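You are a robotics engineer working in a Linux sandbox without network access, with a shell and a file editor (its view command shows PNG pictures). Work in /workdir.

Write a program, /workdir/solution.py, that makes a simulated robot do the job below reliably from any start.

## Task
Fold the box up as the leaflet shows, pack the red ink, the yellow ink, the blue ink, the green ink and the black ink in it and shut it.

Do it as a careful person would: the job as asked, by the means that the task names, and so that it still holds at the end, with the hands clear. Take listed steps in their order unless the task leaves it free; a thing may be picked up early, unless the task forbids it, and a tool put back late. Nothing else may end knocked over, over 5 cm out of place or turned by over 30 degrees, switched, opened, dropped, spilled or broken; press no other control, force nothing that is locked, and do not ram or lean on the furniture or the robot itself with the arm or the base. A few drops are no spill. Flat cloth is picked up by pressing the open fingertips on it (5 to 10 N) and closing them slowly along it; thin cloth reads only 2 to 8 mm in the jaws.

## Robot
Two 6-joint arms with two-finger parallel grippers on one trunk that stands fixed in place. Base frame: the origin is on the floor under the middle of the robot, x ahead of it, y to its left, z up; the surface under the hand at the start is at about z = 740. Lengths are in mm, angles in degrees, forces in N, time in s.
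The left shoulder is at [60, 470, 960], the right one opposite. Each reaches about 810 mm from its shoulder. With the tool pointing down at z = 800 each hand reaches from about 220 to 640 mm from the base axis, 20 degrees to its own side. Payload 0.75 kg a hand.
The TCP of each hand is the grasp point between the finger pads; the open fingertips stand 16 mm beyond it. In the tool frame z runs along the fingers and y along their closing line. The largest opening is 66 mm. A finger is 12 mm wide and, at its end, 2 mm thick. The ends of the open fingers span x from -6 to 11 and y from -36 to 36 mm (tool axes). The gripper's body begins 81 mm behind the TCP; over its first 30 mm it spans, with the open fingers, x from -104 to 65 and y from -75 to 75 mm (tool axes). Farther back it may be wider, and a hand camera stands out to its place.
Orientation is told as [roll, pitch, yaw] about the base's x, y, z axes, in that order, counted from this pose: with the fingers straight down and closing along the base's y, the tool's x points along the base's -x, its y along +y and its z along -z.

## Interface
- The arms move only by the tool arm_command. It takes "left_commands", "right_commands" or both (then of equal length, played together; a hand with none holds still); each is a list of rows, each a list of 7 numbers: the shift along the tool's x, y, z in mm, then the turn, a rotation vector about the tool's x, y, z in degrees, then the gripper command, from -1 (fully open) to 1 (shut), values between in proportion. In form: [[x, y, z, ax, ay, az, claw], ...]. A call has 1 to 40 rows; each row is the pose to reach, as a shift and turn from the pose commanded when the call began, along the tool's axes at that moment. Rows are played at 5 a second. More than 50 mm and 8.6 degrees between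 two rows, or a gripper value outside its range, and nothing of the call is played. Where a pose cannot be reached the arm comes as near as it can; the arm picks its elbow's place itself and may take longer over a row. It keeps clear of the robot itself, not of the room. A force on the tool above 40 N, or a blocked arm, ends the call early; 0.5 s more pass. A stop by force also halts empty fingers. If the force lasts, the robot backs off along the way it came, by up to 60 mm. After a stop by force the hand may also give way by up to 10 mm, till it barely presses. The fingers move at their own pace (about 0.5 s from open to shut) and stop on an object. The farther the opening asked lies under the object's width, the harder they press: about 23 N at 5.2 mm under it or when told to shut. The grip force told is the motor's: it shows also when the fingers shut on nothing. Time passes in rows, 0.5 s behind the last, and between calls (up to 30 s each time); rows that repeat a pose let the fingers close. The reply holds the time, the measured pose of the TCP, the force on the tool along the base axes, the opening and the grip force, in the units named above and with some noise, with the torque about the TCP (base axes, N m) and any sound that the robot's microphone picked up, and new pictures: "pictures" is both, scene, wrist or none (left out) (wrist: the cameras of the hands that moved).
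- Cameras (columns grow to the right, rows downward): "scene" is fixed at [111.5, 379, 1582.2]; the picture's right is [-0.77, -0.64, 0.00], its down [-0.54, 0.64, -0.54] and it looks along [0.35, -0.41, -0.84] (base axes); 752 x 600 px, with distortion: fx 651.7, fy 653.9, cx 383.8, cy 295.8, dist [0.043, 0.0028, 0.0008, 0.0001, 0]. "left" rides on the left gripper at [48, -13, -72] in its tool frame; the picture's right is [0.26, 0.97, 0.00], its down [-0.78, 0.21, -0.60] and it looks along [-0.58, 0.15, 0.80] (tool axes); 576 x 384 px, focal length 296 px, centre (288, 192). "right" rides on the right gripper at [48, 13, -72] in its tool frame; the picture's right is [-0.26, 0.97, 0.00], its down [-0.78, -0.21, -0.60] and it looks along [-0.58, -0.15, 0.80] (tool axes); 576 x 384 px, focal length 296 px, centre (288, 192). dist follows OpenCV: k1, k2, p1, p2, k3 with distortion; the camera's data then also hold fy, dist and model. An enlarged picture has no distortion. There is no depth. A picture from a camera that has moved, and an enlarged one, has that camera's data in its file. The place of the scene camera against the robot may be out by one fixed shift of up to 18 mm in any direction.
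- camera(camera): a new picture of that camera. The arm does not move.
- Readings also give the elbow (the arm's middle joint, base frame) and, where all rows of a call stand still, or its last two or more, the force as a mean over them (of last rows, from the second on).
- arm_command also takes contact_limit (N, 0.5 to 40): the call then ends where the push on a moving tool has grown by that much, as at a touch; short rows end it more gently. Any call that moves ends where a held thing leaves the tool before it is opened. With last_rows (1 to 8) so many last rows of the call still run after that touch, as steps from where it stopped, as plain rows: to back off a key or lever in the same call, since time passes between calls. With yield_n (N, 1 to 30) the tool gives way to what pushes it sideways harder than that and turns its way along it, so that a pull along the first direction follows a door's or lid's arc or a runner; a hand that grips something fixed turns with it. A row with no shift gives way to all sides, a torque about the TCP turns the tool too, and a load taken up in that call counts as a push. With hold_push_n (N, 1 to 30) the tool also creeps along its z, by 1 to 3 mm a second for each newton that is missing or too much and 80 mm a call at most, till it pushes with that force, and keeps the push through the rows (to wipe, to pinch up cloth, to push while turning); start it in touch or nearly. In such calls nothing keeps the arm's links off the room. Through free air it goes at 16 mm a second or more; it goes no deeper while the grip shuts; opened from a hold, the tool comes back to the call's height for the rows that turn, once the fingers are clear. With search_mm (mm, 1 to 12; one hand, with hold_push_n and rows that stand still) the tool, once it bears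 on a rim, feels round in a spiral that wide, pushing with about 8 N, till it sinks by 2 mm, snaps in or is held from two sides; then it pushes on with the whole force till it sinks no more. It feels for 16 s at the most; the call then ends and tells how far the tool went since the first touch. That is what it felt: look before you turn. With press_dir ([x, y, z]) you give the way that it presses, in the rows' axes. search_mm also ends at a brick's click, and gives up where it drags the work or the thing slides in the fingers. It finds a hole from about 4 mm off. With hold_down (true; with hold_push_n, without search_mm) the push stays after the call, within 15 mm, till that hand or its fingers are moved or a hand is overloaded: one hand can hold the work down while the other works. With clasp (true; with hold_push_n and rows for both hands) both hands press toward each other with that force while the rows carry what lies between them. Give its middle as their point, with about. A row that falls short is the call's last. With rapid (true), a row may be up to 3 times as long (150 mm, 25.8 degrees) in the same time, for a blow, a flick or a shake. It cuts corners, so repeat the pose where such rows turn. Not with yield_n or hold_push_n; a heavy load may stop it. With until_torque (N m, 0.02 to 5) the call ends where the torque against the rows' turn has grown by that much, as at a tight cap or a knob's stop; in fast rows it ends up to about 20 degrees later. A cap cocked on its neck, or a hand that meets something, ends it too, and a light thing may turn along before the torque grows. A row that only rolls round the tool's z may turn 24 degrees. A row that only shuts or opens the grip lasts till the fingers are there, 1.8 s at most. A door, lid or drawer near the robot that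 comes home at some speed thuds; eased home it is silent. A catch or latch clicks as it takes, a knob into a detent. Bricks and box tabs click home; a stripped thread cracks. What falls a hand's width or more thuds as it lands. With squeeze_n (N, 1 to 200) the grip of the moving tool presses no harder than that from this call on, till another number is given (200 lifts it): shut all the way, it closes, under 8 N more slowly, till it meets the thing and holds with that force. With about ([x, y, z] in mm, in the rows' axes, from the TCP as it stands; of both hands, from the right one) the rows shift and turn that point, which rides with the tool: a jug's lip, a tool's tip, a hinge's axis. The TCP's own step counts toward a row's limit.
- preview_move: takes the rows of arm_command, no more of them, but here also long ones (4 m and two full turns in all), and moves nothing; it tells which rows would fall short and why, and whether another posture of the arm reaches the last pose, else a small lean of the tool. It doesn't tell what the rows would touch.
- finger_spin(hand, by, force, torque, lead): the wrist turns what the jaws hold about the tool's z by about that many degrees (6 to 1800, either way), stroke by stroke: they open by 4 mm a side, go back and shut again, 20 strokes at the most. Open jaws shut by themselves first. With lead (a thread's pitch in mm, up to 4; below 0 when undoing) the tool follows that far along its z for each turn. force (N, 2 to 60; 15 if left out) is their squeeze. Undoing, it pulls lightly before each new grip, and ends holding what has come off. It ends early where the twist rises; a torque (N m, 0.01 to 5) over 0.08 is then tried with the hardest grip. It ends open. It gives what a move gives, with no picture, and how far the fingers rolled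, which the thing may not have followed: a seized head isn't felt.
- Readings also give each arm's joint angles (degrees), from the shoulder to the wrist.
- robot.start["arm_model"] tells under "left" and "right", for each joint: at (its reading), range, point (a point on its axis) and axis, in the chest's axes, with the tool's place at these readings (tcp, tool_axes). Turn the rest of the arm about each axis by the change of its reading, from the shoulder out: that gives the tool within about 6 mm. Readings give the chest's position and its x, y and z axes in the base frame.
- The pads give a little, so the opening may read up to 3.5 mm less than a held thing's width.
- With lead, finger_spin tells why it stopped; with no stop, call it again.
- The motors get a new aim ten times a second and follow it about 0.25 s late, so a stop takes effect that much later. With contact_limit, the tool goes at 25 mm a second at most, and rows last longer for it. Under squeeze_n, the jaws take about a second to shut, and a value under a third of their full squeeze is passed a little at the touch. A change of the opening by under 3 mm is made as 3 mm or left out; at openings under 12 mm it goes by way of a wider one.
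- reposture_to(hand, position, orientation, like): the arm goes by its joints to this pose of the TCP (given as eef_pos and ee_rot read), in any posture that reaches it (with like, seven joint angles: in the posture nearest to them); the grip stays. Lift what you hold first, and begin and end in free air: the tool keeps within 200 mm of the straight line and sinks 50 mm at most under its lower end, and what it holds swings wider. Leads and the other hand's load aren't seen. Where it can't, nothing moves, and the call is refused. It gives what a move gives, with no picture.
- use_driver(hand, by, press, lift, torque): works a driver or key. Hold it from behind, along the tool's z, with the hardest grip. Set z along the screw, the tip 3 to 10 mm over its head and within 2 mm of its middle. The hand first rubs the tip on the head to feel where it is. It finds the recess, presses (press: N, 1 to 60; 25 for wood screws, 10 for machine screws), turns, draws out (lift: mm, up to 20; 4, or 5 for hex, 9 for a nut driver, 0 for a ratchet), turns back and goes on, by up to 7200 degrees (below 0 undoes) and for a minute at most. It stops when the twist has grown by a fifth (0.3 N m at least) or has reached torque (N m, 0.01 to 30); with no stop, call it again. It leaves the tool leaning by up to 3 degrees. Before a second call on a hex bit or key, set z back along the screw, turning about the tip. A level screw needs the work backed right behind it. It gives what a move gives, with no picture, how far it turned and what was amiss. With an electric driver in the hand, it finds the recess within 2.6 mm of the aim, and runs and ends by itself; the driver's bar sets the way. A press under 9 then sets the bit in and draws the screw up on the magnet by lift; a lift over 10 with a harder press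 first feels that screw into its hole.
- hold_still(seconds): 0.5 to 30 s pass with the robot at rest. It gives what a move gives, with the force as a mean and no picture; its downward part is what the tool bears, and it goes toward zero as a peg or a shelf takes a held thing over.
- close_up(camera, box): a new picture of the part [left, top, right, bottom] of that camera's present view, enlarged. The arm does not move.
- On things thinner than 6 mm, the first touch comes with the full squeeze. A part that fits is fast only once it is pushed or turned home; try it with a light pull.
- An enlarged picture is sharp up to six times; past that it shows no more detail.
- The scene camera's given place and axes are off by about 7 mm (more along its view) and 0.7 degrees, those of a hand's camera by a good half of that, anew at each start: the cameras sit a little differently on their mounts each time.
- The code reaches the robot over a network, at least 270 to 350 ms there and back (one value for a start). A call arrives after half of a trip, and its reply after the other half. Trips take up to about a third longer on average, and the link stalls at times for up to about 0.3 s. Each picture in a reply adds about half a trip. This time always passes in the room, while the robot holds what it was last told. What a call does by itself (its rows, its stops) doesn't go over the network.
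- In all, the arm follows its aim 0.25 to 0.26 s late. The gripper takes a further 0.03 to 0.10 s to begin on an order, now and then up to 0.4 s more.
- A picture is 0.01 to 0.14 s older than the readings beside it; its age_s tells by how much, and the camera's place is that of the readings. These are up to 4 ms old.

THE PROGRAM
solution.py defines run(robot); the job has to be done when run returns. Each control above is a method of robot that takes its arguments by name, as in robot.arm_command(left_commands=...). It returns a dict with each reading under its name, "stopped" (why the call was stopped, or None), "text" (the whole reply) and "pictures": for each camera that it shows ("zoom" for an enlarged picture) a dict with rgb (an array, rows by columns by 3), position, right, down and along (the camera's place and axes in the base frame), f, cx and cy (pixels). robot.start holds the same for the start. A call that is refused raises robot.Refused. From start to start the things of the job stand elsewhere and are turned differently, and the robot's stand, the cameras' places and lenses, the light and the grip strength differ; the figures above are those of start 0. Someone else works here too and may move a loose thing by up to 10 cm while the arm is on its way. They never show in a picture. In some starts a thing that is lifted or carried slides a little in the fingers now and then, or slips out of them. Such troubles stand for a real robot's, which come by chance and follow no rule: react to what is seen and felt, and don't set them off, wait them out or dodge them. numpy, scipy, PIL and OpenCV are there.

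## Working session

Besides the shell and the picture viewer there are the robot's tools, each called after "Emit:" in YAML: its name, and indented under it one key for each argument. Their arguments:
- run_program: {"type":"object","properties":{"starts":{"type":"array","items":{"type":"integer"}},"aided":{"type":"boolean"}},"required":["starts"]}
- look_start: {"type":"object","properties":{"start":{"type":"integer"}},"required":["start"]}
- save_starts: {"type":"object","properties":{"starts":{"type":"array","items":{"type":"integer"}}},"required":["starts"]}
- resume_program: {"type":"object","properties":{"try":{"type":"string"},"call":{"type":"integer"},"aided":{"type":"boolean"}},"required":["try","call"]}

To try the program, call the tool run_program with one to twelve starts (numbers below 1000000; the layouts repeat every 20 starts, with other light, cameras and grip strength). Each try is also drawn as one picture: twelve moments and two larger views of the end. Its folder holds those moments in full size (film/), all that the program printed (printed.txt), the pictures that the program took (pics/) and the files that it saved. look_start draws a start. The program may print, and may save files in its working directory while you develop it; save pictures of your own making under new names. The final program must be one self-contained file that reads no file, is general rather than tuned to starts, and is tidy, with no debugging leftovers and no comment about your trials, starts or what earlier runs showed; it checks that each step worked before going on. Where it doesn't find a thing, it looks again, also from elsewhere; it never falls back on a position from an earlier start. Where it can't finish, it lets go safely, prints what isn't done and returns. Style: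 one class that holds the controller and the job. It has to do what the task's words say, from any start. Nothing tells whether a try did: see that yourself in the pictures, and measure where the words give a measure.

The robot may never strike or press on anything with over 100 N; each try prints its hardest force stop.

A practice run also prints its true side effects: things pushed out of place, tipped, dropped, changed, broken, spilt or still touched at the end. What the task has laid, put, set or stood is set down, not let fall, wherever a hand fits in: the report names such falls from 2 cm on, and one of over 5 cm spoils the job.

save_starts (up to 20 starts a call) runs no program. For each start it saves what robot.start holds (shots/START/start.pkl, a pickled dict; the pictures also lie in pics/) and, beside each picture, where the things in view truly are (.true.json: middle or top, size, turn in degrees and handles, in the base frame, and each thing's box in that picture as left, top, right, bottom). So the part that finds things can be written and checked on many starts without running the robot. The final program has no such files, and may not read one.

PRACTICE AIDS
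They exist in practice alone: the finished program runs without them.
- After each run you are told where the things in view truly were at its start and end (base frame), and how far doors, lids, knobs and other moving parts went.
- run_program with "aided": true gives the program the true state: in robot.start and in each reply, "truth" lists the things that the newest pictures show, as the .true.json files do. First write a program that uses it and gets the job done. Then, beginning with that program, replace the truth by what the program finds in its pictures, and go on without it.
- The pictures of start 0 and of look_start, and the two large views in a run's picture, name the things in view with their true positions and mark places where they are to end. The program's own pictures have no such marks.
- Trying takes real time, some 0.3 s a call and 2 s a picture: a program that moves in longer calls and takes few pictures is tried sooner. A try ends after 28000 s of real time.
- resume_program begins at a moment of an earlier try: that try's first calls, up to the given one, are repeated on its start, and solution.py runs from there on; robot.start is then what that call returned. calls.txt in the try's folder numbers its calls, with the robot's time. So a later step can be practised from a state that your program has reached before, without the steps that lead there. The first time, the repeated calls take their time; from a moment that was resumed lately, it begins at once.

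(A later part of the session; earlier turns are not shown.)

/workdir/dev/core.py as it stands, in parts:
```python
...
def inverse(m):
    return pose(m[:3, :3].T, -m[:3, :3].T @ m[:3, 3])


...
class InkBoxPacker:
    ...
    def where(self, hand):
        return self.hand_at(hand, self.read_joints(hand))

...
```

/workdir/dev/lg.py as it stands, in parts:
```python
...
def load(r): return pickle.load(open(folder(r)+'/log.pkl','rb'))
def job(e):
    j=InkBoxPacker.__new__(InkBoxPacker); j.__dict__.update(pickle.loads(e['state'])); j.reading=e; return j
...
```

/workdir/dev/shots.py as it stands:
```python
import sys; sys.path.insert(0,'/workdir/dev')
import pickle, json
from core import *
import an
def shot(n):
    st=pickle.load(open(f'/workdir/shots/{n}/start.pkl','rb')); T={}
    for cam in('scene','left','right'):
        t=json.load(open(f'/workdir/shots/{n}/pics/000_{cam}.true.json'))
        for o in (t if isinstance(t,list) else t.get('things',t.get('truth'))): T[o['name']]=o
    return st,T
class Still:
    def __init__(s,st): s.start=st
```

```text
   463 see q0.54 (344 -177 180)  e(1 -1 -1) wt-10 | fw=36
Trying to roll the front wall in till it clicks: the box is not seen well enough
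== 463 t905 find the box again
   482 see q0.83 (344 -177 180) fw:38 wt:21 iw:12 ns:80 nfe:82 nbe:81 fs:82 ffe:84 fbe:83 e(1 -1 -1) wt-8 iw+6 | 
   484 inks red[368  74]e3 yellow[384 174]e3 green[486  57]e2 black[606 141]e4
== 484 t942 roll the front wall in till it clicks
END t942 484

start 45: the program ran to its end; ended at 846 s after 449 calls; force stops 0; side effects: none; picture: runs/055_start45/film.png
truly, at the start (base frame, mm): box middle [466.0, -205.0, 741.0], turned 173.0 degrees; red ink middle [316.0, 10.0, 750.0], turned -113.0 degrees; box inside top [466.0, -207.0, 743.0], turned 173.0 degrees; yellow ink middle [635.0, 45.0, 750.0], turned 78.0 degrees; blue ink middle [423.0, 27.0, 750.0], turned -112.0 degrees; green ink middle [360.0, 119.0, 750.0], turned -123.0 degrees; black ink middle [519.0, 69.0, 750.0], turned 98.0 degrees; box right side middle [352.0, -191.0, 741.0], turned to 0.0 degrees (shut 90.0, open 0.0); box right back ear middle [340.0, -285.0, 741.0], turned to 0.0 degrees (shut 90.0, open 0.0); box right front ear middle [364.0, -94.0, 741.0], turned to -0.0 degrees (shut 90.0, open 0.0); box back wall middle [455.0, -300.0, 741.0], turned to -0.0 degrees (shut 90.0, open 0.0); box front wall middle [478.0, -110.0, 741.0], turned to -0.0 degrees (shut 90.0, open 0.0); box wall top middle [481.0, -83.0, 741.0], turned to -0.0 degrees (shut 90.0, open 0.0); box right lid wing middle [339.0, -380.0, 741.0], turned to 0.0 degrees (shut 90.0, open 0.0); box inner wall middle [485.0, -56.0, 741.0], turned to 0.0 degrees (shut 90.0, open 0.0); box lid middle [444.0, -390.0, 741.0], turned to -0.0 degrees (shut 90.0, open 0.0)
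truly, at the end (base frame, mm): box middle [334.0, -92.0, 742.0], turned -179.0 degrees; red ink middle [307.0, 62.0, 750.0], turned -111.0 degrees; box inside top [334.0, -93.0, 743.0], turned -179.0 degrees; yellow ink middle [635.0, 45.0, 750.0], turned 78.0 degrees; blue ink middle [425.0, 56.0, 750.0], turned -111.0 degrees; green ink middle [360.0, 119.0, 750.0], turned -123.0 degrees; black ink middle [519.0, 69.0, 750.0], turned 98.0 degrees; box wall top middle [333.0, -23.0, 790.0], turned to 79.9 degrees (shut 90.0, open 0.0); box inner wall middle [333.0, -27.0, 767.0], turned to 99.1 degrees (shut 90.0, open 0.0); box left back ear middle [401.0, -162.0, 766.0], turned to 83.4 degrees (shut 90.0, open 0.0); box front wall middle [333.0, -20.0, 766.0], turned to 89.5 degrees (shut 90.0, open 0.0); box right back ear middle [270.0, -164.0, 766.0], turned to 83.7 degrees (shut 90.0, open 0.0); box back wall middle [336.0, -187.0, 742.0], turned to -0.0 degrees (shut 90.0, open 0.0); box right side middle [242.0, -93.0, 766.0], turned to 88.7 degrees (shut 90.0, open 0.0); box left side middle [426.0, -90.0, 766.0], turned to 88.7 degrees (shut 90.0, open 0.0); box lid middle [338.0, -278.0, 742.0], turned to -0.0 degrees (shut 90.0, open 0.0)
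truly, parts that move: box right side turns from 90 (shut) to 0 (open) degrees: 0 at the start, 0 to 136.1 on the way, 88.7 at the end; box right back ear turns from 90 (shut) to 0 (open) degrees: 0 at the start, -3.4 to 143.4 on the way, 83.7 at the end; box right front ear turns from 90 (shut) to 0 (open) degrees: -0 at the start, -3.4 to 141.1 on the way, 89.6 at the end; box back wall turns from 90 (shut) to 0 (open) degrees: -0 at the start, -0.6 to 0.8 on the way, -0 at the end; box front wall turns from 90 (shut) to 0 (open) degrees: -0 at the start, -0 to 90 on the way, 89.5 at the end; box wall top turns from 90 (shut) to 0 (open) degrees: -0 at the start, -0.3 to 97.7 on the way, 79.9 at the end; box right lid wing turns from 90 (shut) to 0 (open) degrees: 0 at the start, 0 to 0.8 on the way, 0.7 at the end; box inner wall turns from 90 (shut) to 0 (open) degrees: 0 at the start, 0 to 110.1 on the way, 99.1 at the end
=141 d(-0 1 1) op34/1
   280 see q0.89 (361 -202 181) ffe:84 fs:70 e(0 -1 -1)  | fs=69 ffe=84
== 280 t534 fold the far back ear in
   286 see q0.93 (361 -202 181)  e(0 -1 -1)  | 
   288 ear [-75  21  22] F [11  6  3] fbe=141 d(-0 1 1) op34/1
   294 see q0.96 (361 -202 181) fbe:84 fs:69 e(0 -1 -1)  | fbe=84
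== 294 t566 straighten the far side
   298 nudged [-59  -2  41] F [-13  -6  -5] fs=92 d(-0 1 1) 
   303 see q0.90 (361 -202 181) fs:82 e(1 -1 -1)  | fs=82
== 303 t582 raise the front wall
   312 see q0.92 (361 -203 181)  e(0 -0 0)  | 
   321 see q0.94 (361 -203 181)  e(0 -1 0)  | 
   335 see q0.85 (348 -188 181)  e(1 -1 -0)  | 
   342 see q0.89 (348 -188 180)  e(0 -1 -1)  | 
   vary 8
   351 see q0.85 (348 -188 180)  e(1 -1 -1)  | 
   352 down [112  -1   0] F [-1 -2 10]  d(-1 1 1) 
   353 in [101   0   0] F [13  4  3]  d(-1 1 1) 
   354 pried [78  4 63] F [14  7  0]  d(-1 1 1) 
   356 popped [110  -2   0] F [3 2 3]  d(-1 1 1) 
   357 under [102  -1   0] F [22 10  5]  d(-1 1 1) 
   358 top [ 4  5 87] F [14  8  0] wt=8 d(-2 2 1) 
   364 see q0.89 (349 -188 180) fw:5 e(1 -0 -1)  | iw=4
== 364 t690 raise the front wall
   vary 8
   371 see q0.87 (349 -188 180)  e(1 -1 -1)  | 
   372 down [111  -1   0] F [-1 -2 11]  d(-1 1 1) 
   373 in [98  3  1] F [14  6  3]  d(-1 1 1) 
   374 pried [78  5 59] F [13  8  0]  d(-1 1 1) 
   376 popped [110  -1   2] F [-3 -1  3]  d(-1 1 1) 
   377 under [96  1  1] F [15  7  3]  d(-1 1 1) 
   378 top [ 3  2 87] F [18  9  1] nfe=86 fw=76 wt=21 iw=12 d(-1 1 1) 
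   384 see q0.86 (349 -187 180) fw:52 e(1 -1 -1) fw+9 wt-11 | nfe=83 fw=43 wt=11 iw=7
== 384 t731 crease the front wall's top
   397 see q0.80 (340 -100 181)  e(-0 -2 -0) wt-11 | fw=38
   405 see q0.80 (340 -98 181)  e(0 -1 -0) wt-11 | 
   407 bent [ 48 -91  59] F [  4 -12   6] fw=60 wt=54 iw=18 d(-0 1 0) op15/0
   412 see q0.82 (340 -98 181) wt:27 e(1 -2 -0)  | fw=43 wt=32 iw=7
== 412 t787 roll the front wall in till it clicks
   421 see q0.79 (341 -95 181)  e(-0 -1 -0)  | fw=40
   430 see q0.80 (341 -95 180)  e(-0 -1 -1)  | 
   432 half [ 47 -76  52] F [ 4 -8  7] nfe=94 fw=82 wt=62 iw=17 d(0 1 1) op54/1
   433 rolled [ 47 -73  23] F [ 4 -7  8] ns=90 nfe=90 fw=88 wt=98 iw=54 fs=90 d(0 1 1) op40/1
   437 pinched [ 45 -70   8] F [-2  2 -5] wt=70 iw=110 ffe=90 d(1 4 2) op9/14
   ! 439 ['heard: click, click']
   439 wiped 10 [ 45 -70   5] F [-4 16 16] wt=80 iw=100 d(2 3 1) op9/14
   449 see q0.77 (338 -97 181) fw:86 e(-0 -1 -0)  | 
== 449 t845 raise the back wall
END t845 449

start 47: the program ran to its end; ended at 1097 s after 600 calls; force stops 0; side effects: none; picture: runs/055_start47/film.png
truly, at the start (base frame, mm): box middle [391.0, -185.0, 741.0], turned -165.0 degrees; red ink middle [510.0, 48.0, 750.0], turned -94.0 degrees; box inside top [392.0, -186.0, 743.0], turned -165.0 degrees; yellow ink middle [519.0, 167.0, 750.0], turned 17.0 degrees; blue ink middle [447.0, 61.0, 750.0], turned 88.0 degrees; green ink middle [654.0, 96.0, 750.0], turned -165.0 degrees; black ink middle [309.0, 82.0, 750.0], turned 43.0 degrees; box right front ear middle [254.0, -121.0, 741.0], turned to -0.0 degrees (shut 90.0, open 0.0); box front wall middle [366.0, -92.0, 741.0], turned to -0.0 degrees (shut 90.0, open 0.0); box right side middle [280.0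, -215.0, 741.0], turned to 0.0 degrees (shut 90.0, open 0.0); box wall top middle [358.0, -66.0, 741.0], turned to -0.0 degrees (shut 90.0, open 0.0); box inner wall middle [351.0, -40.0, 741.0], turned to 0.0 degrees (shut 90.0, open 0.0); box right back ear middle [305.0, -307.0, 741.0], turned to 0.0 degrees (shut 90.0, open 0.0); box back wall middle [417.0, -277.0, 741.0], turned to -0.0 degrees (shut 90.0, open 0.0); box left front ear middle [477.0, -60.0, 741.0], turned to -0.0 degrees (shut 90.0, open 0.0); box left side middle [503.0, -154.0, 741.0], turned to 0.0 degrees (shut 90.0, open 0.0)
truly, at the end (base frame, mm): box middle [338.0, -86.0, 742.0], turned -179.0 degrees; red ink middle [510.0, 48.0, 750.0], turned -94.0 degrees; box inside top [338.0, -88.0, 743.0], turned -179.0 degrees; yellow ink middle [519.0, 167.0, 750.0], turned 17.0 degrees; blue ink middle [447.0, 61.0, 750.0], turned 88.0 degrees; green ink middle [654.0, 96.0, 750.0], turned -165.0 degrees; black ink middle [309.0, 82.0, 750.0], turned 43.0 degrees; box wall top middle [337.0, -18.0, 790.0], turned to 80.0 degrees (shut 90.0, open 0.0); box right front ear middle [275.0, -19.0, 766.0], turned to 89.6 degrees (shut 90.0, open 0.0); box inner wall middle [337.0, -22.0, 767.0], turned to 99.0 degrees (shut 90.0, open 0.0); box front wall middle [337.0, -14.0, 766.0], turned to 89.5 degrees (shut 90.0, open 0.0); box left back ear middle [404.0, -156.0, 766.0], turned to 84.0 degrees (shut 90.0, open 0.0); box right back ear middle [274.0, -159.0, 766.0], turned to 82.7 degrees (shut 90.0, open 0.0); box back wall middle [339.0, -182.0, 742.0], turned to -0.2 degrees (shut 90.0, open 0.0); box right side middle [246.0, -87.0, 766.0], turned to 88.7 degrees (shut 90.0, open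 0.0); box left side middle [430.0, -85.0, 766.0], turned to 88.7 degrees (shut 90.0, open 0.0)
truly, parts that move: box right front ear turns from 90 (shut) to 0 (open) degrees: -0 at the start, -8.9 to 142.7 on the way, 89.6 at the end; box front wall turns from 90 (shut) to 0 (open) degrees: -0 at the start, -0.2 to 89.9 on the way, 89.5 at the end; box right side turns from 90 (shut) to 0 (open) degrees: 0 at the start, 0 to 138.8 on the way, 88.7 at the end; box wall top turns from 90 (shut) to 0 (open) degrees: -0 at the start, -0.3 to 97.9 on the way, 80 at the end; box inner wall turns from 90 (shut) to 0 (open) degrees: 0 at the start, 0 to 108.6 on the way, 99 at the end; box right back ear turns from 90 (shut) to 0 (open) degrees: 0 at the start, -8.9 to 141.9 on the way, 82.7 at the end; box back wall turns from 90 (shut) to 0 (open) degrees: -0 at the start, -0.8 to 1 on the way, -0.2 at the end; box left front ear turns from 90 (shut) to 0 (open) degrees: -0 at the start, -3.9 to 143.1 on the way, 89.6 at the end
)  | ffe=84 fs=69
== 430 t776 fold the far back ear in
   436 see q0.82 (357 -204 180)  e(0 -0 0)  | 
   438 ear [-78  20  22] F [9 5 2] fs=66 fbe=143 d(-0 0 -0) op34/0
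   444 see q0.87 (357 -204 180) fbe:85 fs:67 e(0 -0 0)  | fbe=85
== 444 t809 straighten the far side
   448 nudged [-60  -1  43] F [-12  -7  -4] fs=92 d(-0 0 -0) 
   453 see q0.86 (357 -204 180) fs:81 e(1 0 0)  | fs=82
== 453 t826 raise the front wall
   462 see q0.86 (357 -204 180)  e(1 0 0)  | 
   471 see q0.89 (356 -204 180)  e(1 0 0)  | 
   485 see q0.85 (348 -189 180)  e(0 0 0)  | 
   492 see q0.88 (349 -189 180)  e(-0 1 0)  | 
   vary 6
   501 see q0.88 (348 -188 180)  e(-0 0 0)  | 
   502 down [110   0   2] F [ 5  3 10]  d(0 -0 -0) 
   503 in [102   1   2] F [15  7  5]  d(0 -0 -0) 
   504 pried [76  4 66] F [13  7  1]  d(0 -0 -0) 
   506 popped [109   1   2] F [-2  0  4]  d(0 -0 -0) 
   507 under [101   1   2] F [23 10  7]  d(0 -0 -0) 
   508 top [ 2  3 88] F [13  8  1] wt=7 d(0 -0 -0) 
   514 see q0.91 (348 -188 180) fw:3 e(0 1 0)  | 
== 514 t936 raise the front wall
   vary 6
   521 see q0.88 (348 -188 180)  e(0 1 0)  | 
   522 down [109   2   2] F [ 7  2 10]  d(-0 -1 -0) 
   523 in [98  2  1] F [17  8  5] iw=3 d(-0 -1 -0) 
   524 pried [78  4 62] F [11  5  0]  d(-0 -1 -0) 
   526 popped [108   1   2] F [-3 -1  3]  d(-0 -1 -0) 
   527 under [96  1  2] F [15  7  2]  d(-0 -1 -0) 
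   528 top [ 3  2 88] F [16  7  0] fw=77 wt=18 iw=10 d(-0 -1 -0) 
   534 see q0.83 (348 -188 180) fw:51 e(1 1 0) fw+7 | fw=44 wt=10 iw=5
== 534 t978 crease the front wall's top
   546 see q0.75 (341 -103 181)  e(0 0 1)  | fw=40
   554 see q0.81 (341 -102 181)  e(1 1 0)  | 
   556 bent [ 49 -89  59] F [  4 -13   7] fw=59 wt=57 iw=16 d(-1 -1 -0) op15/0
   561 see q0.83 (342 -101 181) wt:37 e(1 0 0)  | fw=44 wt=33 iw=6
== 561 t1031 roll the front wall in till it clicks
   ! 565 ['heard: thud']
   570 see q0.78 (343 -84 181)  e(1 1 1)  | 
   579 see q0.77 (342 -83 181)  e(1 0 1)  | fw=40
   581 half [ 49 -73  51] F [ 3 -8  7] nfe=93 fw=82 wt=67 iw=15 d(-1 -1 -1) op56/1
   582 rolled [ 49 -70  22] F [ 3 -6  7] nfe=90 fw=88 ns=90 wt=98 iw=54 fs=90 d(-1 -1 -1) op41/2
   586 pinched [ 46 -69  12] F [-1  0 -4] wt=72 iw=108 ffe=90 d(-1 7 0) op8/25
   588 wiped 10 [ 46 -69   9] F [-1  8 20] wt=76 iw=104 d(0 4 0) op8/25
   ! 590 ['heard: click, click']
   590 wiped 16 [ 46 -69   8] F [ 1  5 24] wt=80 iw=100 d(0 4 0) op8/24
   600 see q0.75 (343 -88 181) fw:86 e(-0 2 0)  | 
== 600 t1095 raise the back wall
END t1095 600

start 49: the program ran to its end; ended at 975 s after 539 calls; force stops 0; side effects: none; picture: runs/055_start49/film.png
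truly, at the start (base frame, mm): box middle [436.0, -200.0, 741.0], turned -164.0 degrees; red ink middle [318.0, 92.0, 750.0], turned -92.0 degrees; box inside top [437.0, -201.0, 743.0], turned -164.0 degrees; yellow ink middle [375.0, 18.0, 750.0], turned -112.0 degrees; blue ink middle [501.0, 179.0, 750.0], turned -119.0 degrees; green ink middle [392.0, 104.0, 750.0], turned -10.0 degrees; black ink middle [520.0, 98.0, 750.0], turned -48.0 degrees; box right front ear middle [299.0, -137.0, 741.0], turned to -0.0 degrees (shut 90.0, open 0.0); box wall top middle [403.0, -81.0, 741.0], turned to -0.0 degrees (shut 90.0, open 0.0); box front wall middle [410.0, -108.0, 741.0], turned to -0.0 degrees (shut 90.0, open 0.0); box inner wall middle [396.0, -55.0, 741.0], turned to 0.0 degrees (shut 90.0, open 0.0); box right side middle [325.0, -231.0, 741.0], turned to 0.0 degrees (shut 90.0, open 0.0); box left front ear middle [521.0, -75.0, 741.0], turned to -0.0 degrees (shut 90.0, open 0.0); box left side middle [548.0, -169.0, 741.0], turned to 0.0 degrees (shut 90.0, open 0.0); box right back ear middle [351.0, -323.0, 741.0], turned to 0.0 degrees (shut 90.0, open 0.0); box back wall middle [462.0, -292.0, 741.0], turned to -0.0 degrees (shut 90.0, open 0.0)
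truly, at the end (base frame, mm): box middle [343.0, -100.0, 742.0], turned 179.0 degrees; red ink middle [318.0, 92.0, 750.0], turned -92.0 degrees; box inside top [343.0, -102.0, 743.0], turned 179.0 degrees; yellow ink middle [440.0, 50.0, 750.0], turned -105.0 degrees; blue ink middle [501.0, 179.0, 750.0], turned -119.0 degrees; green ink middle [392.0, 104.0, 750.0], turned -10.0 degrees; black ink middle [520.0, 98.0, 750.0], turned -48.0 degrees; box wall top middle [345.0, -32.0, 790.0], turned to 79.8 degrees (shut 90.0, open 0.0); box right front ear middle [282.0, -30.0, 766.0], turned to 89.6 degrees (shut 90.0, open 0.0); box left back ear middle [407.0, -173.0, 766.0], turned to 83.7 degrees (shut 90.0, open 0.0); box inner wall middle [345.0, -36.0, 767.0], turned to 99.2 degrees (shut 90.0, open 0.0); box front wall middle [345.0, -28.0, 766.0], turned to 89.5 degrees (shut 90.0, open 0.0); box right back ear middle [276.0, -171.0, 766.0], turned to 81.6 degrees (shut 90.0, open 0.0); box back wall middle [341.0, -196.0, 741.0], turned to -0.0 degrees (shut 90.0, open 0.0); box right side middle [251.0, -98.0, 766.0], turned to 88.7 degrees (shut 90.0, open 0.0); box left side middle [435.0, -102.0, 766.0], turned to 88.7 degrees (shut 90.0, open 0.0)
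truly, parts that move: box right front ear turns from 90 (shut) to 0 (open) degrees: -0 at the start, -0.1 to 140.5 on the way, 89.6 at the end; box wall top turns from 90 (shut) to 0 (open) degrees: -0 at the start, -1.2 to 88.1 on the way, 79.8 at the end; box front wall turns from 90 (shut) to 0 (open) degrees: -0 at the start, -0.1 to 90.5 on the way, 89.5 at the end; box inner wall turns from 90 (shut) to 0 (open) degrees: 0 at the start, -0.8 to 108.7 on the way, 99.2 at the end; box right side turns from 90 (shut) to 0 (open) degrees: 0 at the start, 0 to 131.1 on the way, 88.7 at the end; box left front ear turns from 90 (shut) to 0 (open) degrees: -0 at the start, -5.4 to 142.6 on the way, 89.6 at the end; box left side turns from 90 (shut) to 0 (open) degrees: 0 at the start, 0 to 137.1 on the way, 88.7 at the end; box right back ear turns from 90 (shut) to 0 (open) degrees: 0 at the start, 0 to 140 on the way, 81.6 at the end
e=84
== 295 t561 straighten the near side
   304 see q0.87 (360 -203 181)  e(0 1 0)  | 
   313 see q0.84 (361 -203 181)  e(-0 1 0)  | 
   327 see q0.92 (425 -176 180)  e(0 1 1)  | 
   335 see q0.90 (425 -175 180)  e(1 1 1)  | 
   341 nudged [60  1 44] F [10  8  2] ns=92 d(-1 -1 -1) 
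   346 see q0.95 (425 -175 180) ns:78 e(1 -1 1)  | ns=78
== 346 t639 fold the far back ear in
   356 see q0.92 (425 -176 180)  e(0 0 1)  | 
   365 see q0.90 (426 -176 180)  e(1 1 1)  | 
   379 see q0.87 (360 -204 181)  e(1 1 -0)  | 
   387 see q0.88 (360 -203 181)  e(0 1 -0)  | 
   395 see q0.88 (360 -204 181)  e(1 1 -0)  | 
   397 ear [-76  23  23] F [10  5  3] fbe=142 d(-1 -1 0) op34/0
   403 see q0.93 (359 -204 181) fbe:84 fs:69 e(1 1 0)  | fs=69 fbe=84
== 403 t732 straighten the far side
   407 nudged [-57   1  42] F [-11  -4  -4] fs=92 d(-1 -1 -0) 
   412 see q0.87 (359 -203 181) fs:82 e(2 -0 -0)  | fs=82
== 412 t748 raise the front wall
   422 see q0.90 (360 -203 181)  e(1 1 0)  | 
   431 see q0.90 (360 -203 181)  e(0 1 -0)  | 
   445 see q0.84 (346 -186 180)  e(-0 1 0)  | 
   452 see q0.87 (346 -186 180)  e(-1 0 0)  | 
   vary 8
   461 see q0.86 (345 -186 180)  e(0 -0 0)  | 
   462 down [111   0   0] F [9 5 8]  d(-0 0 -0) 
   463 in [101   0   0] F [12  2  6]  d(-0 0 -0) 
   464 pried [76  6 61] F [13  8  0] fw=3 d(-0 0 -0) 
   466 popped [109   0   1] F [-3 -1  3]  d(-0 0 -0) 
   467 under [100   1   0] F [23 10  6]  d(-0 0 -0) 
   468 top [ 4  3 88] F [17 10  2] wt=8 fw=84 iw=6 ffe=88 d(-1 1 -1) 
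   474 see q0.86 (346 -187 179) fw:49 e(1 -0 0)  | nfe=88 wt=2 fw=47 iw=1 ffe=84
== 474 t858 crease the front wall's top
   487 see q0.82 (342 -99 179)  e(1 -1 0)  | nfe=82 fw=43
   495 see q0.85 (341 -99 180)  e(1 -0 1)  | 
   497 bent [ 50 -87  60] F [  5 -12   7] wt=58 fw=62 iw=12 d(-1 -1 -1) op16/0
   502 see q0.89 (342 -98 180) wt:36 e(1 0 1)  | wt=34 fw=48 iw=2
== 502 t914 roll the front wall in till it clicks
   511 see q0.80 (343 -95 179)  e(-0 -1 0)  | fw=44
   520 see q0.83 (342 -95 179)  e(2 0 0)  | 
   522 half [ 51 -73  52] F [ 7 -9  8] nfe=102 wt=64 fw=86 iw=10 d(-2 -0 -0) op55/1
   523 rolled [ 51 -62  41] F [  9 -11  18] wt=85 fw=90 iw=22 ns=92 fs=89 d(-2 -0 -0) op40/1
   527 pinched [ 50 -68  11] F [ 0  0 -4] nfe=90 wt=71 iw=109 ns=88 ffe=90 d(-2 7 -0) op8/16
   ! 529 ['heard: click, click']
   529 wiped 10 [ 50 -69   8] F [-5 17 18] wt=80 iw=100 d(-3 7 -0) op9/17
   539 see q0.87 (342 -100 179) fw:88 e(1 -0 0)  | 
== 539 t973 raise the back wall
END t973 539

start 52: the program ran to its end; ended at 935 s after 484 calls; force stops 0; side effects: none; picture: runs/055_start52/film.png
truly, at the start (base frame, mm): box middle [410.0, -173.0, 741.0], turned 166.0 degrees; red ink middle [271.0, 24.0, 750.0], turned -178.0 degrees; box inside top [409.0, -174.0, 743.0], turned 166.0 degrees; yellow ink middle [565.0, 95.0, 750.0], turned -107.0 degrees; blue ink middle [279.0, 118.0, 750.0], turned 151.0 degrees; green ink middle [289.0, 195.0, 750.0], turned -119.0 degrees; black ink middle [390.0, 164.0, 750.0], turned -66.0 degrees; box right side middle [298.0, -144.0, 741.0], turned to 0.0 degrees (shut 90.0, open 0.0); box front wall middle [433.0, -80.0, 741.0], turned to -0.0 degrees (shut 90.0, open 0.0); box wall top middle [440.0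, -53.0, 741.0], turned to -0.0 degrees (shut 90.0, open 0.0); box inner wall middle [446.0, -27.0, 741.0], turned to 0.0 degrees (shut 90.0, open 0.0); box right back ear middle [275.0, -237.0, 741.0], turned to 0.0 degrees (shut 90.0, open 0.0); box back wall middle [386.0, -266.0, 741.0], turned to -0.0 degrees (shut 90.0, open 0.0); box left front ear middle [546.0, -106.0, 741.0], turned to -0.0 degrees (shut 90.0, open 0.0); box left side middle [522.0, -201.0, 741.0], turned to 0.0 degrees (shut 90.0, open 0.0); box right lid wing middle [262.0, -331.0, 741.0], turned to 0.0 degrees (shut 90.0, open 0.0)
truly, at the end (base frame, mm): box middle [340.0, -100.0, 742.0], turned 179.0 degrees; red ink middle [245.0, 37.0, 750.0], turned 177.0 degrees; box inside top [340.0, -101.0, 743.0], turned 179.0 degrees; yellow ink middle [565.0, 95.0, 750.0], turned -107.0 degrees; blue ink middle [279.0, 118.0, 750.0], turned 151.0 degrees; green ink middle [289.0, 195.0, 750.0], turned -119.0 degrees; black ink middle [390.0, 164.0, 750.0], turned -66.0 degrees; box wall top middle [342.0, -31.0, 790.0], turned to 80.2 degrees (shut 90.0, open 0.0); box right front ear middle [279.0, -30.0, 766.0], turned to 89.6 degrees (shut 90.0, open 0.0); box inner wall middle [342.0, -35.0, 767.0], turned to 98.9 degrees (shut 90.0, open 0.0); box front wall middle [342.0, -28.0, 766.0], turned to 89.5 degrees (shut 90.0, open 0.0); box left back ear middle [404.0, -172.0, 766.0], turned to 83.2 degrees (shut 90.0, open 0.0); box right back ear middle [274.0, -169.0, 766.0], turned to 83.9 degrees (shut 90.0, open 0.0); box back wall middle [339.0, -195.0, 742.0], turned to -0.3 degrees (shut 90.0, open 0.0); box right side middle [248.0, -98.0, 766.0], turned to 88.7 degrees (shut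 90.0, open 0.0); box left side middle [432.0, -101.0, 766.0], turned to 88.7 degrees (shut 90.0, open 0.0)
truly, parts that move: box right side turns from 90 (shut) to 0 (open) degrees: 0 at the start, 0 to 138.1 on the way, 88.7 at the end; box front wall turns from 90 (shut) to 0 (open) degrees: -0 at the start, -0.2 to 90 on the way, 89.5 at the end; box wall top turns from 90 (shut) to 0 (open) degrees: -0 at the start, -0.5 to 97.8 on the way, 80.2 at the end; box inner wall turns from 90 (shut) to 0 (open) degrees: 0 at the start, -0.6 to 108.8 on the way, 98.9 at the end; box right back ear turns from 90 (shut) to 0 (open) degrees: 0 at the start, -7.4 to 143.5 on the way, 83.9 at the end; box back wall turns from 90 (shut) to 0 (open) degrees: -0 at the start, -0.8 to 0.4 on the way, -0.3 at the end; box left front ear turns from 90 (shut) to 0 (open) degrees: -0 at the start, -6.4 to 141.9 on the way, 89.6 at the end; box left side turns from 90 (shut) to 0 (open) degrees: 0 at the start, 0 to 137.6 on the way, 88.7 at the end
p34/1
   315 see q0.95 (361 -204 181) ffe:80 fs:70 e(-1 1 0)  | ffe=84 fs=70
== 315 t611 fold the far back ear in
   321 see q0.90 (361 -203 181)  e(-1 1 0)  | 
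   323 ear [-77  23  22] F [10  7  3] fs=67 fbe=141 d(1 -1 -0) op34/0
   329 see q0.97 (361 -204 181) fbe:84 fs:67 e(-1 1 0)  | fbe=84
== 329 t644 straighten the far side
   333 nudged [-61   0  43] F [-11  -5  -4] fs=90 d(1 -1 -0) 
   338 see q0.96 (360 -204 181) fs:82 e(-0 0 0)  | fs=82
== 338 t661 raise the front wall
   348 see q0.96 (360 -204 181)  e(-0 1 0)  | 
   357 see q0.95 (360 -204 181)  e(-0 1 0)  | 
   371 see q0.96 (346 -187 180)  e(-0 1 0)  | 
   378 see q0.95 (347 -187 180)  e(-1 1 0)  | 
   vary 10
   387 see q0.94 (346 -186 180)  e(-0 1 0)  | 
   388 down [112   2   0] F [13  7 10]  d(0 -1 -0) 
   389 in [100   2   1] F [22  7  2]  d(0 -1 -0) 
   390 pried [76  7 61] F [14  7  0]  d(0 -1 -0) 
   392 popped [109   0   3] F [-4 -2  4]  d(0 -1 -0) 
   393 under [100   2   1] F [15  6  7]  d(0 -1 -0) 
   394 top [ 2  4 88] F [17  9  0] wt=8 d(-1 -1 -0) 
   400 see q0.96 (346 -186 180) fw:6 e(1 1 0) fw+6 | iw=4
== 400 t774 raise the front wall
   vary 10
   407 see q0.96 (346 -187 180)  e(0 1 0)  | 
   408 down [112   1   0] F [12  6 11]  d(-0 -1 -0) 
   409 in [97  2  3] F [23 11  4]  d(-0 -1 -0) 
   410 pried [76  6 60] F [14  8  1]  d(-0 -1 -0) 
   412 popped [108   0   4] F [-4 -2  3]  d(-0 -1 -0) 
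   413 under [95  2  2] F [15  8  3]  d(-0 -1 -0) 
   414 top [ 2  2 88] F [18  9  1] fw=76 wt=20 iw=12 ffe=87 d(-0 -1 -0) 
   420 see q0.89 (346 -186 180) fw:52 e(0 1 0) fw+9 wt-11 | fw=43 wt=11 iw=7 ffe=84
== 420 t816 crease the front wall's top
   432 see q0.90 (341 -98 179)  e(-0 2 0) wt-10 | fw=39
   440 see q0.95 (341 -96 180)  e(1 1 1) wt-10 | 
   442 bent [ 49 -89  59] F [  6 -14   6] fw=62 wt=50 iw=18 d(-1 -1 -1) op15/0
   447 see q0.94 (341 -95 180) wt:27 e(1 1 1)  | fw=43 wt=30 iw=7
== 447 t871 roll the front wall in till it clicks
   456 see q0.87 (342 -96 180)  e(-0 1 1)  | 
   465 see q0.86 (341 -95 180)  e(1 1 1)  | 
   467 half [ 50 -73  52] F [ 3 -9  7] fw=81 wt=64 iw=17 nfe=93 d(-1 -1 -1) op55/1
   468 rolled [ 50 -70  23] F [ 7 -9  7] ns=90 fw=88 wt=98 iw=53 fs=90 nfe=90 d(-1 -1 -1) op40/2
   472 pinched [ 48 -67  13] F [-4  5 -2] wt=71 iw=109 ffe=90 d(-1 7 -1) op9/15
   ! 473 ['heard: click, click']
   474 wiped 10 [ 48 -68   9] F [-7 16 18] wt=80 iw=100 d(-1 5 -1) op9/15
   484 see q0.93 (340 -101 179) fw:88 e(1 0 0)  | 
== 484 t933 raise the back wall
END t933 484

start 54: the program ran to its end; ended at 968 s after 513 calls; force stops 0; side effects: none; picture: runs/055_start54/film.png
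truly, at the start (base frame, mm): box middle [419.0, -255.0, 741.0], turned 160.0 degrees; red ink middle [440.0, 166.0, 750.0], turned 45.0 degrees; box inside top [419.0, -256.0, 743.0], turned 160.0 degrees; yellow ink middle [312.0, 152.0, 750.0], turned -12.0 degrees; blue ink middle [446.0, 59.0, 750.0], turned 54.0 degrees; green ink middle [593.0, 135.0, 750.0], turned 21.0 degrees; black ink middle [333.0, 57.0, 750.0], turned 27.0 degrees; box right front ear middle [345.0, -123.0, 741.0], turned to -0.0 degrees (shut 90.0, open 0.0); box right side middle [311.0, -215.0, 741.0], turned to 0.0 degrees (shut 90.0, open 0.0); box front wall middle [452.0, -165.0, 741.0], turned to -0.0 degrees (shut 90.0, open 0.0); box wall top middle [462.0, -139.0, 741.0], turned to -0.0 degrees (shut 90.0, open 0.0); box inner wall middle [471.0, -114.0, 741.0], turned to -0.0 degrees (shut 90.0, open 0.0); box right back ear middle [278.0, -304.0, 741.0], turned to 0.0 degrees (shut 90.0, open 0.0); box back wall middle [386.0, -345.0, 741.0], turned to -0.0 degrees (shut 90.0, open 0.0); box left front ear middle [561.0, -203.0, 741.0], turned to -0.0 degrees (shut 90.0, open 0.0); box left side middle [528.0, -295.0, 741.0], turned to 0.0 degrees (shut 90.0, open 0.0)
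truly, at the end (base frame, mm): box middle [343.0, -179.0, 742.0], turned -180.0 degrees; red ink middle [440.0, 166.0, 750.0], turned 45.0 degrees; box inside top [343.0, -181.0, 743.0], turned -180.0 degrees; yellow ink middle [312.0, 152.0, 750.0], turned -12.0 degrees; blue ink middle [446.0, 59.0, 750.0], turned 54.0 degrees; green ink middle [593.0, 135.0, 750.0], turned 21.0 degrees; black ink middle [333.0, 57.0, 750.0], turned 27.0 degrees; box inner wall middle [342.0, -68.0, 805.0], turned to 1.2 degrees (shut 90.0, open 0.0); box wall top middle [342.0, -73.0, 779.0], turned to 33.4 degrees (shut 90.0, open 0.0); box front wall middle [342.0, -90.0, 759.0], turned to 45.2 degrees (shut 90.0, open 0.0); box lid middle [343.0, -365.0, 741.0], turned to 0.2 degrees (shut 90.0, open 0.0); box right front ear middle [276.0, -107.0, 769.0], turned to 83.1 degrees (shut 90.0, open 0.0); box left front ear middle [409.0, -107.0, 770.0], turned to 83.9 degrees (shut 90.0, open 0.0); box lid flap middle [343.0, -451.0, 742.0], turned to 0.6 degrees (shut 90.0, open 0.0); box left back ear middle [411.0, -250.0, 769.0], turned to 83.1 degrees (shut 90.0, open 0.0); box right back ear middle [275.0, -251.0, 769.0], turned to 82.9 degrees (shut 90.0, open 0.0)
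truly, parts that move: box right front ear turns from 90 (shut) to 0 (open) degrees: -0 at the start, -15.6 to 141.9 on the way, 83.1 at the end; box right side turns from 90 (shut) to 0 (open) degrees: 0 at the start, 0 to 141.8 on the way, 82.5 at the end; box front wall turns from 90 (shut) to 0 (open) degrees: -0 at the start, -0.6 to 85.7 on the way, 45.2 at the end; box wall top turns from 90 (shut) to 0 (open) degrees: -0 at the start, -0.3 to 61.7 on the way, 33.4 at the end; box inner wall turns from 90 (shut) to 0 (open) degrees: -0 at the start, -0 to 11.6 on the way, 1.2 at the end; box right back ear turns from 90 (shut) to 0 (open) degrees: 0 at the start, -15.5 to 141.6 on the way, 82.9 at the end; box back wall turns from 90 (shut) to 0 (open) degrees: -0 at the start, -0.8 to 0.2 on the way, -0.3 at the end; box left front ear turns from 90 (shut) to 0 (open) degrees: -0 at the start, -5.5 to 143.8 on the way, 83.9 at the end
177 181)  e(-0 -0 0)  | 
   301 ear [ 75 -24  21] F [-8 -8 -2] nfe=140 ns=70 d(0 0 -0) op34/0
   307 see q0.95 (431 -177 181) nfe:83 ns:72 e(-1 0 0)  | nfe=84
== 307 t571 straighten the near side
   311 nudged [59  1 43] F [9 7 4] ns=92 d(1 -0 -0) 
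   316 see q0.98 (431 -177 181) ns:85 e(-0 0 0)  | ns=85
== 316 t589 fold the far front ear in
   325 see q0.96 (431 -177 181)  e(-0 0 0)  | 
   334 see q0.96 (431 -177 181)  e(-1 -1 0)  | 
   349 see q0.91 (366 -201 181)  e(1 -1 -0)  | 
   356 see q0.93 (366 -201 181)  e(0 -1 -0)  | 
   364 see q0.95 (366 -202 181)  e(-0 -1 -0)  | 
   366 ear [-81 -23  23] F [-8 -8 -2] ffe=143 fs=64 d(0 1 0) op34/0
   372 see q0.93 (366 -202 181) ffe:85 fs:68 e(-0 -0 -0)  | ffe=85 fs=68
== 372 t692 fold the far back ear in
   378 see q0.88 (366 -201 181)  e(0 -1 -0)  | 
   380 ear [-75  21  21] F [11  7  3] fbe=140 d(-0 1 0) op34/0
   386 see q0.94 (366 -202 181) fbe:84 fs:67 e(0 -0 -0)  | fbe=84
== 386 t726 straighten the far side
   390 nudged [-60  -1  44] F [-12  -7  -3] fs=91 d(-0 0 0) 
   395 see q0.92 (365 -202 181) fs:81 e(1 -1 -0)  | fs=82
== 395 t743 raise the front wall
   404 see q0.95 (366 -202 181)  e(0 -1 -0)  | 
   413 see q0.95 (366 -202 181)  e(0 -1 -0)  | 
   427 see q0.90 (348 -188 180)  e(0 -1 0)  | 
   434 see q0.93 (349 -189 180)  e(-0 -1 0)  | 
   vary 6
   443 see q0.94 (348 -188 180)  e(0 -0 0)  | 
   444 down [111   0   1] F [-4 -5 12]  d(-0 0 -0) 
   445 in [101   2   1] F [15  7  4]  d(-0 0 -0) 
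   446 pried [77  4 67] F [14  8  0]  d(-0 0 -0) 
   448 popped [109   1   2] F [-2 -1  4]  d(-0 0 -0) 
   449 under [101   3   1] F [23 12  7]  d(-0 0 -0) 
   450 top [ 4  2 87] F [17  9  0] fw=85 wt=6 iw=5 ffe=88 d(-1 1 -0) 
   456 see q0.88 (348 -188 180) fw:49 e(1 -1 -0)  | fw=48 wt=1 iw=1 ffe=85
== 456 t856 crease the front wall's top
   468 see q0.84 (341 -102 180)  e(-0 -0 -1)  | fw=43
   476 see q0.88 (340 -101 180)  e(0 -0 0)  | 
   478 bent [ 49 -90  58] F [  5 -12   6] fw=63 wt=57 iw=12 d(-0 0 -0) op16/0
   483 see q0.90 (341 -100 180) wt:35 e(-1 -1 -1)  | fw=48 wt=34 iw=2
== 483 t911 roll the front wall in till it clicks
   493 see q0.84 (341 -180 180)  e(0 -0 -0)  | fw=45
Trying to roll the front wall in till it clicks: the box has moved
== 493 t925 find the box again
   511 see q0.83 (341 -180 180) fw:44 wt:32 iw:3 ns:82 nfe:83 nbe:82 fs:82 ffe:83 fbe:83 e(0 -0 -0)  | 
   513 inks yellow[309 154]e3 green[592 134]e1 black[332  58]e2
== 513 t963 roll the front wall in till it clicks
END t963 513

start 57: the program ran to its end; ended at 1078 s after 570 calls; force stops 0; side effects: none; picture: runs/055_start57/film.png
truly, at the start (base frame, mm): box middle [410.0, -250.0, 741.0], turned 166.0 degrees; red ink middle [515.0, 45.0, 750.0], turned -5.0 degrees; box inside top [409.0, -251.0, 743.0], turned 166.0 degrees; yellow ink middle [382.0, 56.0, 750.0], turned -14.0 degrees; blue ink middle [594.0, -146.0, 750.0], turned -88.0 degrees; green ink middle [302.0, -16.0, 750.0], turned 153.0 degrees; black ink middle [537.0, -29.0, 750.0], turned -56.0 degrees; box back wall middle [387.0, -343.0, 741.0], turned to -0.0 degrees (shut 90.0, open 0.0); box left side middle [522.0, -277.0, 741.0], turned to 0.0 degrees (shut 90.0, open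 0.0); box front wall middle [433.0, -157.0, 741.0], turned to -0.0 degrees (shut 90.0, open 0.0); box left back ear middle [499.0, -370.0, 741.0], turned to 0.0 degrees (shut 90.0, open 0.0); box right front ear middle [321.0, -128.0, 741.0], turned to -0.0 degrees (shut 90.0, open 0.0); box inner wall middle [446.0, -104.0, 741.0], turned to 0.0 degrees (shut 90.0, open 0.0); box wall top middle [439.0, -130.0, 741.0], turned to -0.0 degrees (shut 90.0, open 0.0); box right side middle [297.0, -222.0, 741.0], turned to 0.0 degrees (shut 90.0, open 0.0); box left front ear middle [545.0, -183.0, 741.0], turned to -0.0 degrees (shut 90.0, open 0.0)
truly, at the end (base frame, mm): box middle [344.0, -96.0, 741.0], turned 179.0 degrees; red ink middle [479.0, 69.0, 750.0], turned -6.0 degrees; box inside top [344.0, -98.0, 743.0], turned 179.0 degrees; yellow ink middle [382.0, 56.0, 750.0], turned -14.0 degrees; blue ink middle [594.0, -146.0, 750.0], turned -88.0 degrees; green ink middle [300.0, 50.0, 750.0], turned 157.0 degrees; black ink middle [558.0, 11.0, 750.0], turned -53.0 degrees; box wall top middle [345.0, -28.0, 790.0], turned to 79.8 degrees (shut 90.0, open 0.0); box right front ear middle [283.0, -26.0, 766.0], turned to 89.6 degrees (shut 90.0, open 0.0); box inner wall middle [345.0, -31.0, 767.0], turned to 99.2 degrees (shut 90.0, open 0.0); box left back ear middle [408.0, -169.0, 766.0], turned to 83.6 degrees (shut 90.0, open 0.0); box front wall middle [345.0, -24.0, 766.0], turned to 89.5 degrees (shut 90.0, open 0.0); box right back ear middle [278.0, -166.0, 766.0], turned to 82.9 degrees (shut 90.0, open 0.0); box back wall middle [342.0, -192.0, 742.0], turned to 0.1 degrees (shut 90.0, open 0.0); box right side middle [252.0, -94.0, 766.0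], turned to 88.7 degrees (shut 90.0, open 0.0); box left side middle [436.0, -98.0, 766.0], turned to 88.7 degrees (shut 90.0, open 0.0)
truly, parts that move: box back wall turns from 90 (shut) to 0 (open) degrees: -0 at the start, -0.6 to 0.4 on the way, 0.1 at the end; box left side turns from 90 (shut) to 0 (open) degrees: 0 at the start, 0 to 137.2 on the way, 88.7 at the end; box front wall turns from 90 (shut) to 0 (open) degrees: -0 at the start, -0.1 to 89.9 on the way, 89.5 at the end; box left back ear turns from 90 (shut) to 0 (open) degrees: 0 at the start, -5.8 to 143.1 on the way, 83.6 at the end; box right front ear turns from 90 (shut) to 0 (open) degrees: -0 at the start, -10.6 to 140.6 on the way, 89.6 at the end; box inner wall turns from 90 (shut) to 0 (open) degrees: 0 at the start, -0.7 to 108.3 on the way, 99.2 at the end; box wall top turns from 90 (shut) to 0 (open) degrees: -0 at the start, -0.8 to 97.3 on the way, 79.8 at the end; box right side turns from 90 (shut) to 0 (open) degrees: 0 at the start, 0 to 139.6 on the way, 88.7 at the end
0 0)  | 
   vary 6
   439 see q0.89 (349 -189 180)  e(-2 -1 0)  | 
   440 down [112   0   1] F [ 5  2 10]  d(2 1 -0) 
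   441 in [102   0   1] F [9 3 6]  d(2 1 -0) 
   442 pried [80  4 60] F [10  5  0]  d(2 1 -0) 
   444 popped [111  -2   1] F [2 1 3]  d(2 1 -0) 
   445 under [102  -1   1] F [16  7  5]  d(2 1 -0) 
   446 top [ 0  1 90] F [13  8  1]  d(1 2 -0) 
   452 see q0.92 (349 -190 180) fw:2 e(-0 -1 -0)  | 
== 452 t848 raise the front wall
   vary 6
   459 see q0.90 (349 -189 180)  e(-1 -1 -0)  | 
   460 down [112  -1   1] F [ 0 -2 11]  d(1 1 0) 
   461 in [102  -1   1] F [17  9  5]  d(1 1 0) 
   462 pried [78  2 64] F [13  8  1]  d(1 1 0) 
   464 popped [110  -1   1] F [-2 -1  7]  d(1 1 0) 
   465 under [102  -1   1] F [21 10  6]  d(1 1 0) 
   466 top [ 3  3 90] F [14  9  0] wt=17 d(1 2 -1) 
   472 VISION q0.91 (349 -191 179) fw:14 e(-1 -0 0) fw+12 wt-17 | iw=4
== 472 t891 raise the front wall
   vary 6
   479 VISION q0.90 (348 -191 179)  e(1 0 0) fw+13 wt-17 | 
   480 down [110   2   1] F [ 5  3 12]  d(-1 -0 -0) 
   481 under [93  4  3] F [7 4 2]  d(-1 -0 -0) 
   482 top [ 2  7 90] F [14 10  0] fw=19 d(-1 -0 -0) 
   488 VISION q0.84 (349 -190 179) fw:33 e(-0 -1 0) fw+13 wt-17 | 
== 488 t922 raise the front wall
   vary 6
   495 VISION q0.82 (348 -189 179)  e(1 -1 0) fw+14 wt-18 | 
   496 down [113   1   1] F [ 0 -2 10]  d(-1 1 -0) 
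   497 under [94  4  4] F [12  7  2]  d(-1 1 -0) 
   498 top [ 3  1 89] F [16  8  2] fw=68 iw=13 wt=34 d(-1 0 -0) 
   504 VISION q0.85 (348 -189 179) fw:52 e(-0 -0 0) fw+14 wt-19 | fw=37 iw=7 wt=19
== 504 t953 crease the front wall's top
   517 VISION q0.71 (342 -102 180)  e(-2 -0 -0) fw+14 wt-19 | fw=34
   526 VISION q0.74 (342 -101 180)  e(-1 -1 -0) fw+14 wt-19 ns-15 | 
   528 bent [ 46 -90  60] F [  5 -11   7] fw=61 iw=18 wt=55 d(1 1 0) op15/0
   533 VISION q0.81 (342 -100 180) wt:18 e(-2 -1 -0) wt-13 | fw=38 iw=8 wt=31
== 533 t1014 roll the front wall in till it clicks
   542 see q0.75 (344 -96 179)  e(-2 -0 -0)  | fw=34
   551 see q0.76 (344 -96 179)  e(-1 -1 -0)  | 
   553 half [ 48 -74  52] F [ 5 -8  8] fw=80 nfe=92 iw=19 wt=64 d(1 1 0) op52/0
   554 rolled [ 47 -73  22] F [ 6 -6  5] fs=90 fw=88 nfe=90 iw=54 wt=97 ns=90 d(1 1 0) op41/2
   558 pinched [ 46 -70  12] F [-4  8 -4] iw=108 wt=72 ffe=90 d(-1 8 0) op9/13
   ! 560 ['heard: click, click']
   560 wiped 10 [ 45 -71   6] F [-4 11 14] iw=100 wt=80 d(0 4 0) op9/13
   570 see q0.82 (344 -100 179) fw:86 e(-1 -0 -0)  | 
== 570 t1076 raise the back wall
END t1076 570
```

```bash
cd /workdir/dev; cat > t1.py <<'EOF'
from lg import *
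for r,a,b in (('55_47',548,570),('55_54',470,490),('55_45',398,418)):
    print(r)
    for e in load(r)[0]:
        if a<=e['n']<=b and 'state' in e and e['call']=='arm_command':
            j=job(e); T={x['name']:x for x in e.get('truth') or []}
            print(e['n'],(inverse(j.box)@j.where('right'))[:3,3],j.box[:3,:3].T@e['right_force'],round(e['right_opening']),(inverse(j.box)@j.where('left'))[:3,3],T['box']['centre'],T['box']['tilt'],[round(T[k]['now']) for k in ('box front wall','box right back ear','box left back ear','box right front ear','box left front ear') if k in T],e['extra'])
EOF
python t1.py
```

```text
55_47
548 [ -1. -75.  18.] [ 0. -4. 20.] 33 [  -4. -202.  151.] [337.0, -102.0, 742.0] 0 [40, 83, 84, 84, 84] []
549 [ -1. -75.  18.] [ 6. 10. 21.] 34 [  -4. -202.  151.] [337.0, -102.0, 742.0] 0 [40, 83, 84, 84, 84] []
550 [ -2. -76.  19.] [ 4. 10. 21.] 34 [  46. -172.  141.] [338.0, -101.0, 742.0] 0 [40, 83, 84, 84, 84] []
551 [ -2. -76.  19.] [ 4.  9. 20.] 34 [  47. -173.   51.] [338.0, -101.0, 742.0] 0 [40, 83, 84, 84, 84] []
555 [ -1. -75.  19.] [ 4.  9. 21.] 34 [  47. -143.   49.] [338.0, -101.0, 742.0] 0 [40, 83, 84, 84, 84] []
556 [ -2. -75.  18.] [ 3. 10. 19.] 34 [ 48. -90.  59.] [338.0, -101.0, 742.0] 0 [59, 83, 84, 84, 84] []
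558 [ -2. -76.  18.] [ 1.  7. 19.] 34 [ 48. -89. 128.] [338.0, -101.0, 742.0] 0 [44, 83, 84, 84, 84] []
562 [ -1. -75.  18.] [ 2.  7. 19.] 34 [  -2. -200.  150.] [338.0, -100.0, 742.0] 0 [44, 83, 84, 84, 84] []
563 [ -2. -75.  19.] [-1. -1. -5.] 36 [  -2. -201.  151.] [339.0, -101.0, 742.0] 0 [44, 83, 84, 84, 84] []
564 [ -3. -74. 117.] [ 0. -0. -6.] 36 [  -1. -201.  151.] [339.0, -102.0, 834.0] 5 [44, 83, 84, 84, 84] []
565 [ -3.  19. 121.] [-7. -5. -5.] 0 [  -1. -202.  151.] [339.0, -82.0, 742.0] 0 [83, 84, 83, 84] ['heard: thud']
566 [-2. 21. 76.] [-1. -1.  4.] 0 [  -1. -202.  151.] [339.0, -82.0, 742.0] 0 [83, 84, 83, 84] []
55_54
470 [ -2. -75.  18.] [-3. -3. 19.] 33 [  -2. -205.  149.] [343.0, -101.0, 741.0] 0 [43, 83, 83, 83, 84] []
471 [ -2. -75.  18.] [ 0. 11. 22.] 34 [  -2. -205.  150.] [343.0, -101.0, 741.0] 0 [43, 83, 83, 83, 84] []
472 [ -2. -75.  18.] [-1.  9. 19.] 34 [  46. -173.  140.] [342.0, -101.0, 741.0] 0 [43, 83, 83, 83, 84] []
473 [ -2. -75.  18.] [-1.  8. 19.] 34 [  49. -175.   48.] [342.0, -100.0, 742.0] 0 [43, 83, 83, 83, 84] []
477 [ -3. -74.  18.] [-1.  9. 20.] 34 [  47. -146.   46.] [342.0, -100.0, 742.0] 0 [45, 83, 83, 83, 84] []
478 [ -2. -75.  18.] [ 1. 12. 25.] 34 [ 48. -90.  58.] [342.0, -100.0, 742.0] 0 [63, 83, 83, 84, 84] []
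480 [ -2. -75.  18.] [-0.  7. 18.] 34 [ 47. -89. 128.] [343.0, -99.0, 742.0] 0 [48, 83, 83, 84, 84] []
484 [ -2. -74.  18.] [-0.  6. 18.] 34 [   0. -199.  149.] [342.0, -99.0, 742.0] 0 [48, 83, 83, 84, 84] []
485 [ -1. -74.  19.] [ 0. -1. -7.] 36 [   1. -199.  148.] [342.0, -99.0, 743.0] 1 [48, 83, 83, 84, 84] []
486 [ -1. -74. 118.] [ 1. -0. -5.] 36 [   1. -200.  148.] [343.0, -99.0, 848.0] 6 [48, 83, 83, 84, 84] []
487 [  1.  18. 120.] [-6. -6.  0.] 0 [   1. -200.  148.] [342.0, -180.0, 862.0] 4 [48, 83, 83, 83, 84] []
488 [-1. 20. 74.] [-3. -2.  3.] 0 [   2. -200.  148.] [343.0, -181.0, 817.0] 5 [48, 83, 83, 83, 84] []
55_45
398 [ -0. -76.  38.] [6. 6. 4.] 36 [  -3. -202.  152.] [336.0, -96.0, 741.0] 0 [38, 84, 84, 82, 83] []
399 [ -1. -75.  18.] [ 0. -2. 22.] 34 [  -3. -203.  152.] [336.0, -95.0, 741.0] 0 [38, 84, 84, 82, 83] []
400 [ -1. -75.  18.] [ 5. 13. 24.] 34 [  -3. -203.  152.] [336.0, -95.0, 741.0] 0 [38, 84, 84, 82, 83] []
401 [ -1. -76.  18.] [ 5. 11. 22.] 35 [  46. -170.  140.] [336.0, -95.0, 741.0] 0 [38, 84, 84, 82, 83] []
402 [ -1. -76.  18.] [ 4. 10. 21.] 35 [  47. -171.   53.] [336.0, -95.0, 741.0] 0 [38, 84, 84, 82, 83] []
406 [ -1. -75.  18.] [ 5. 10. 20.] 35 [  48. -142.   51.] [336.0, -94.0, 741.0] 0 [39, 84, 84, 82, 83] []
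407 [ -1. -75.  18.] [ 4. 10. 22.] 34 [ 48. -89.  59.] [336.0, -94.0, 741.0] 0 [60, 84, 84, 82, 83] []
409 [ -1. -75.  18.] [ 2.  8. 21.] 34 [ 49. -89. 128.] [337.0, -94.0, 741.0] 0 [43, 84, 84, 82, 83] []
413 [ -1. -75.  18.] [ 2.  7. 21.] 34 [  -0. -200.  149.] [337.0, -93.0, 741.0] 0 [43, 84, 84, 82, 83] []
414 [ -2. -75.  20.] [-3. -3. -6.] 36 [   1. -201.  149.] [337.0, -94.0, 742.0] 0 [43, 84, 84, 82, 83] []
415 [ -2. -73. 120.] [-1. -2. -5.] 36 [   1. -201.  149.] [337.0, -92.0, 746.0] 1 [40, 84, 84, 82, 83] []
416 [ -2.  19. 120.] [-7. -6. -5.] 0 [   1. -201.  150.] [337.0, -90.0, 742.0] 0 [84, 84, 82, 83] []
417 [-1. 21. 75.] [-1. -1.  3.] 0 [   1. -201.  150.] [337.0, -90.0, 742.0] 0 [40, 84, 84, 82, 83] []
```

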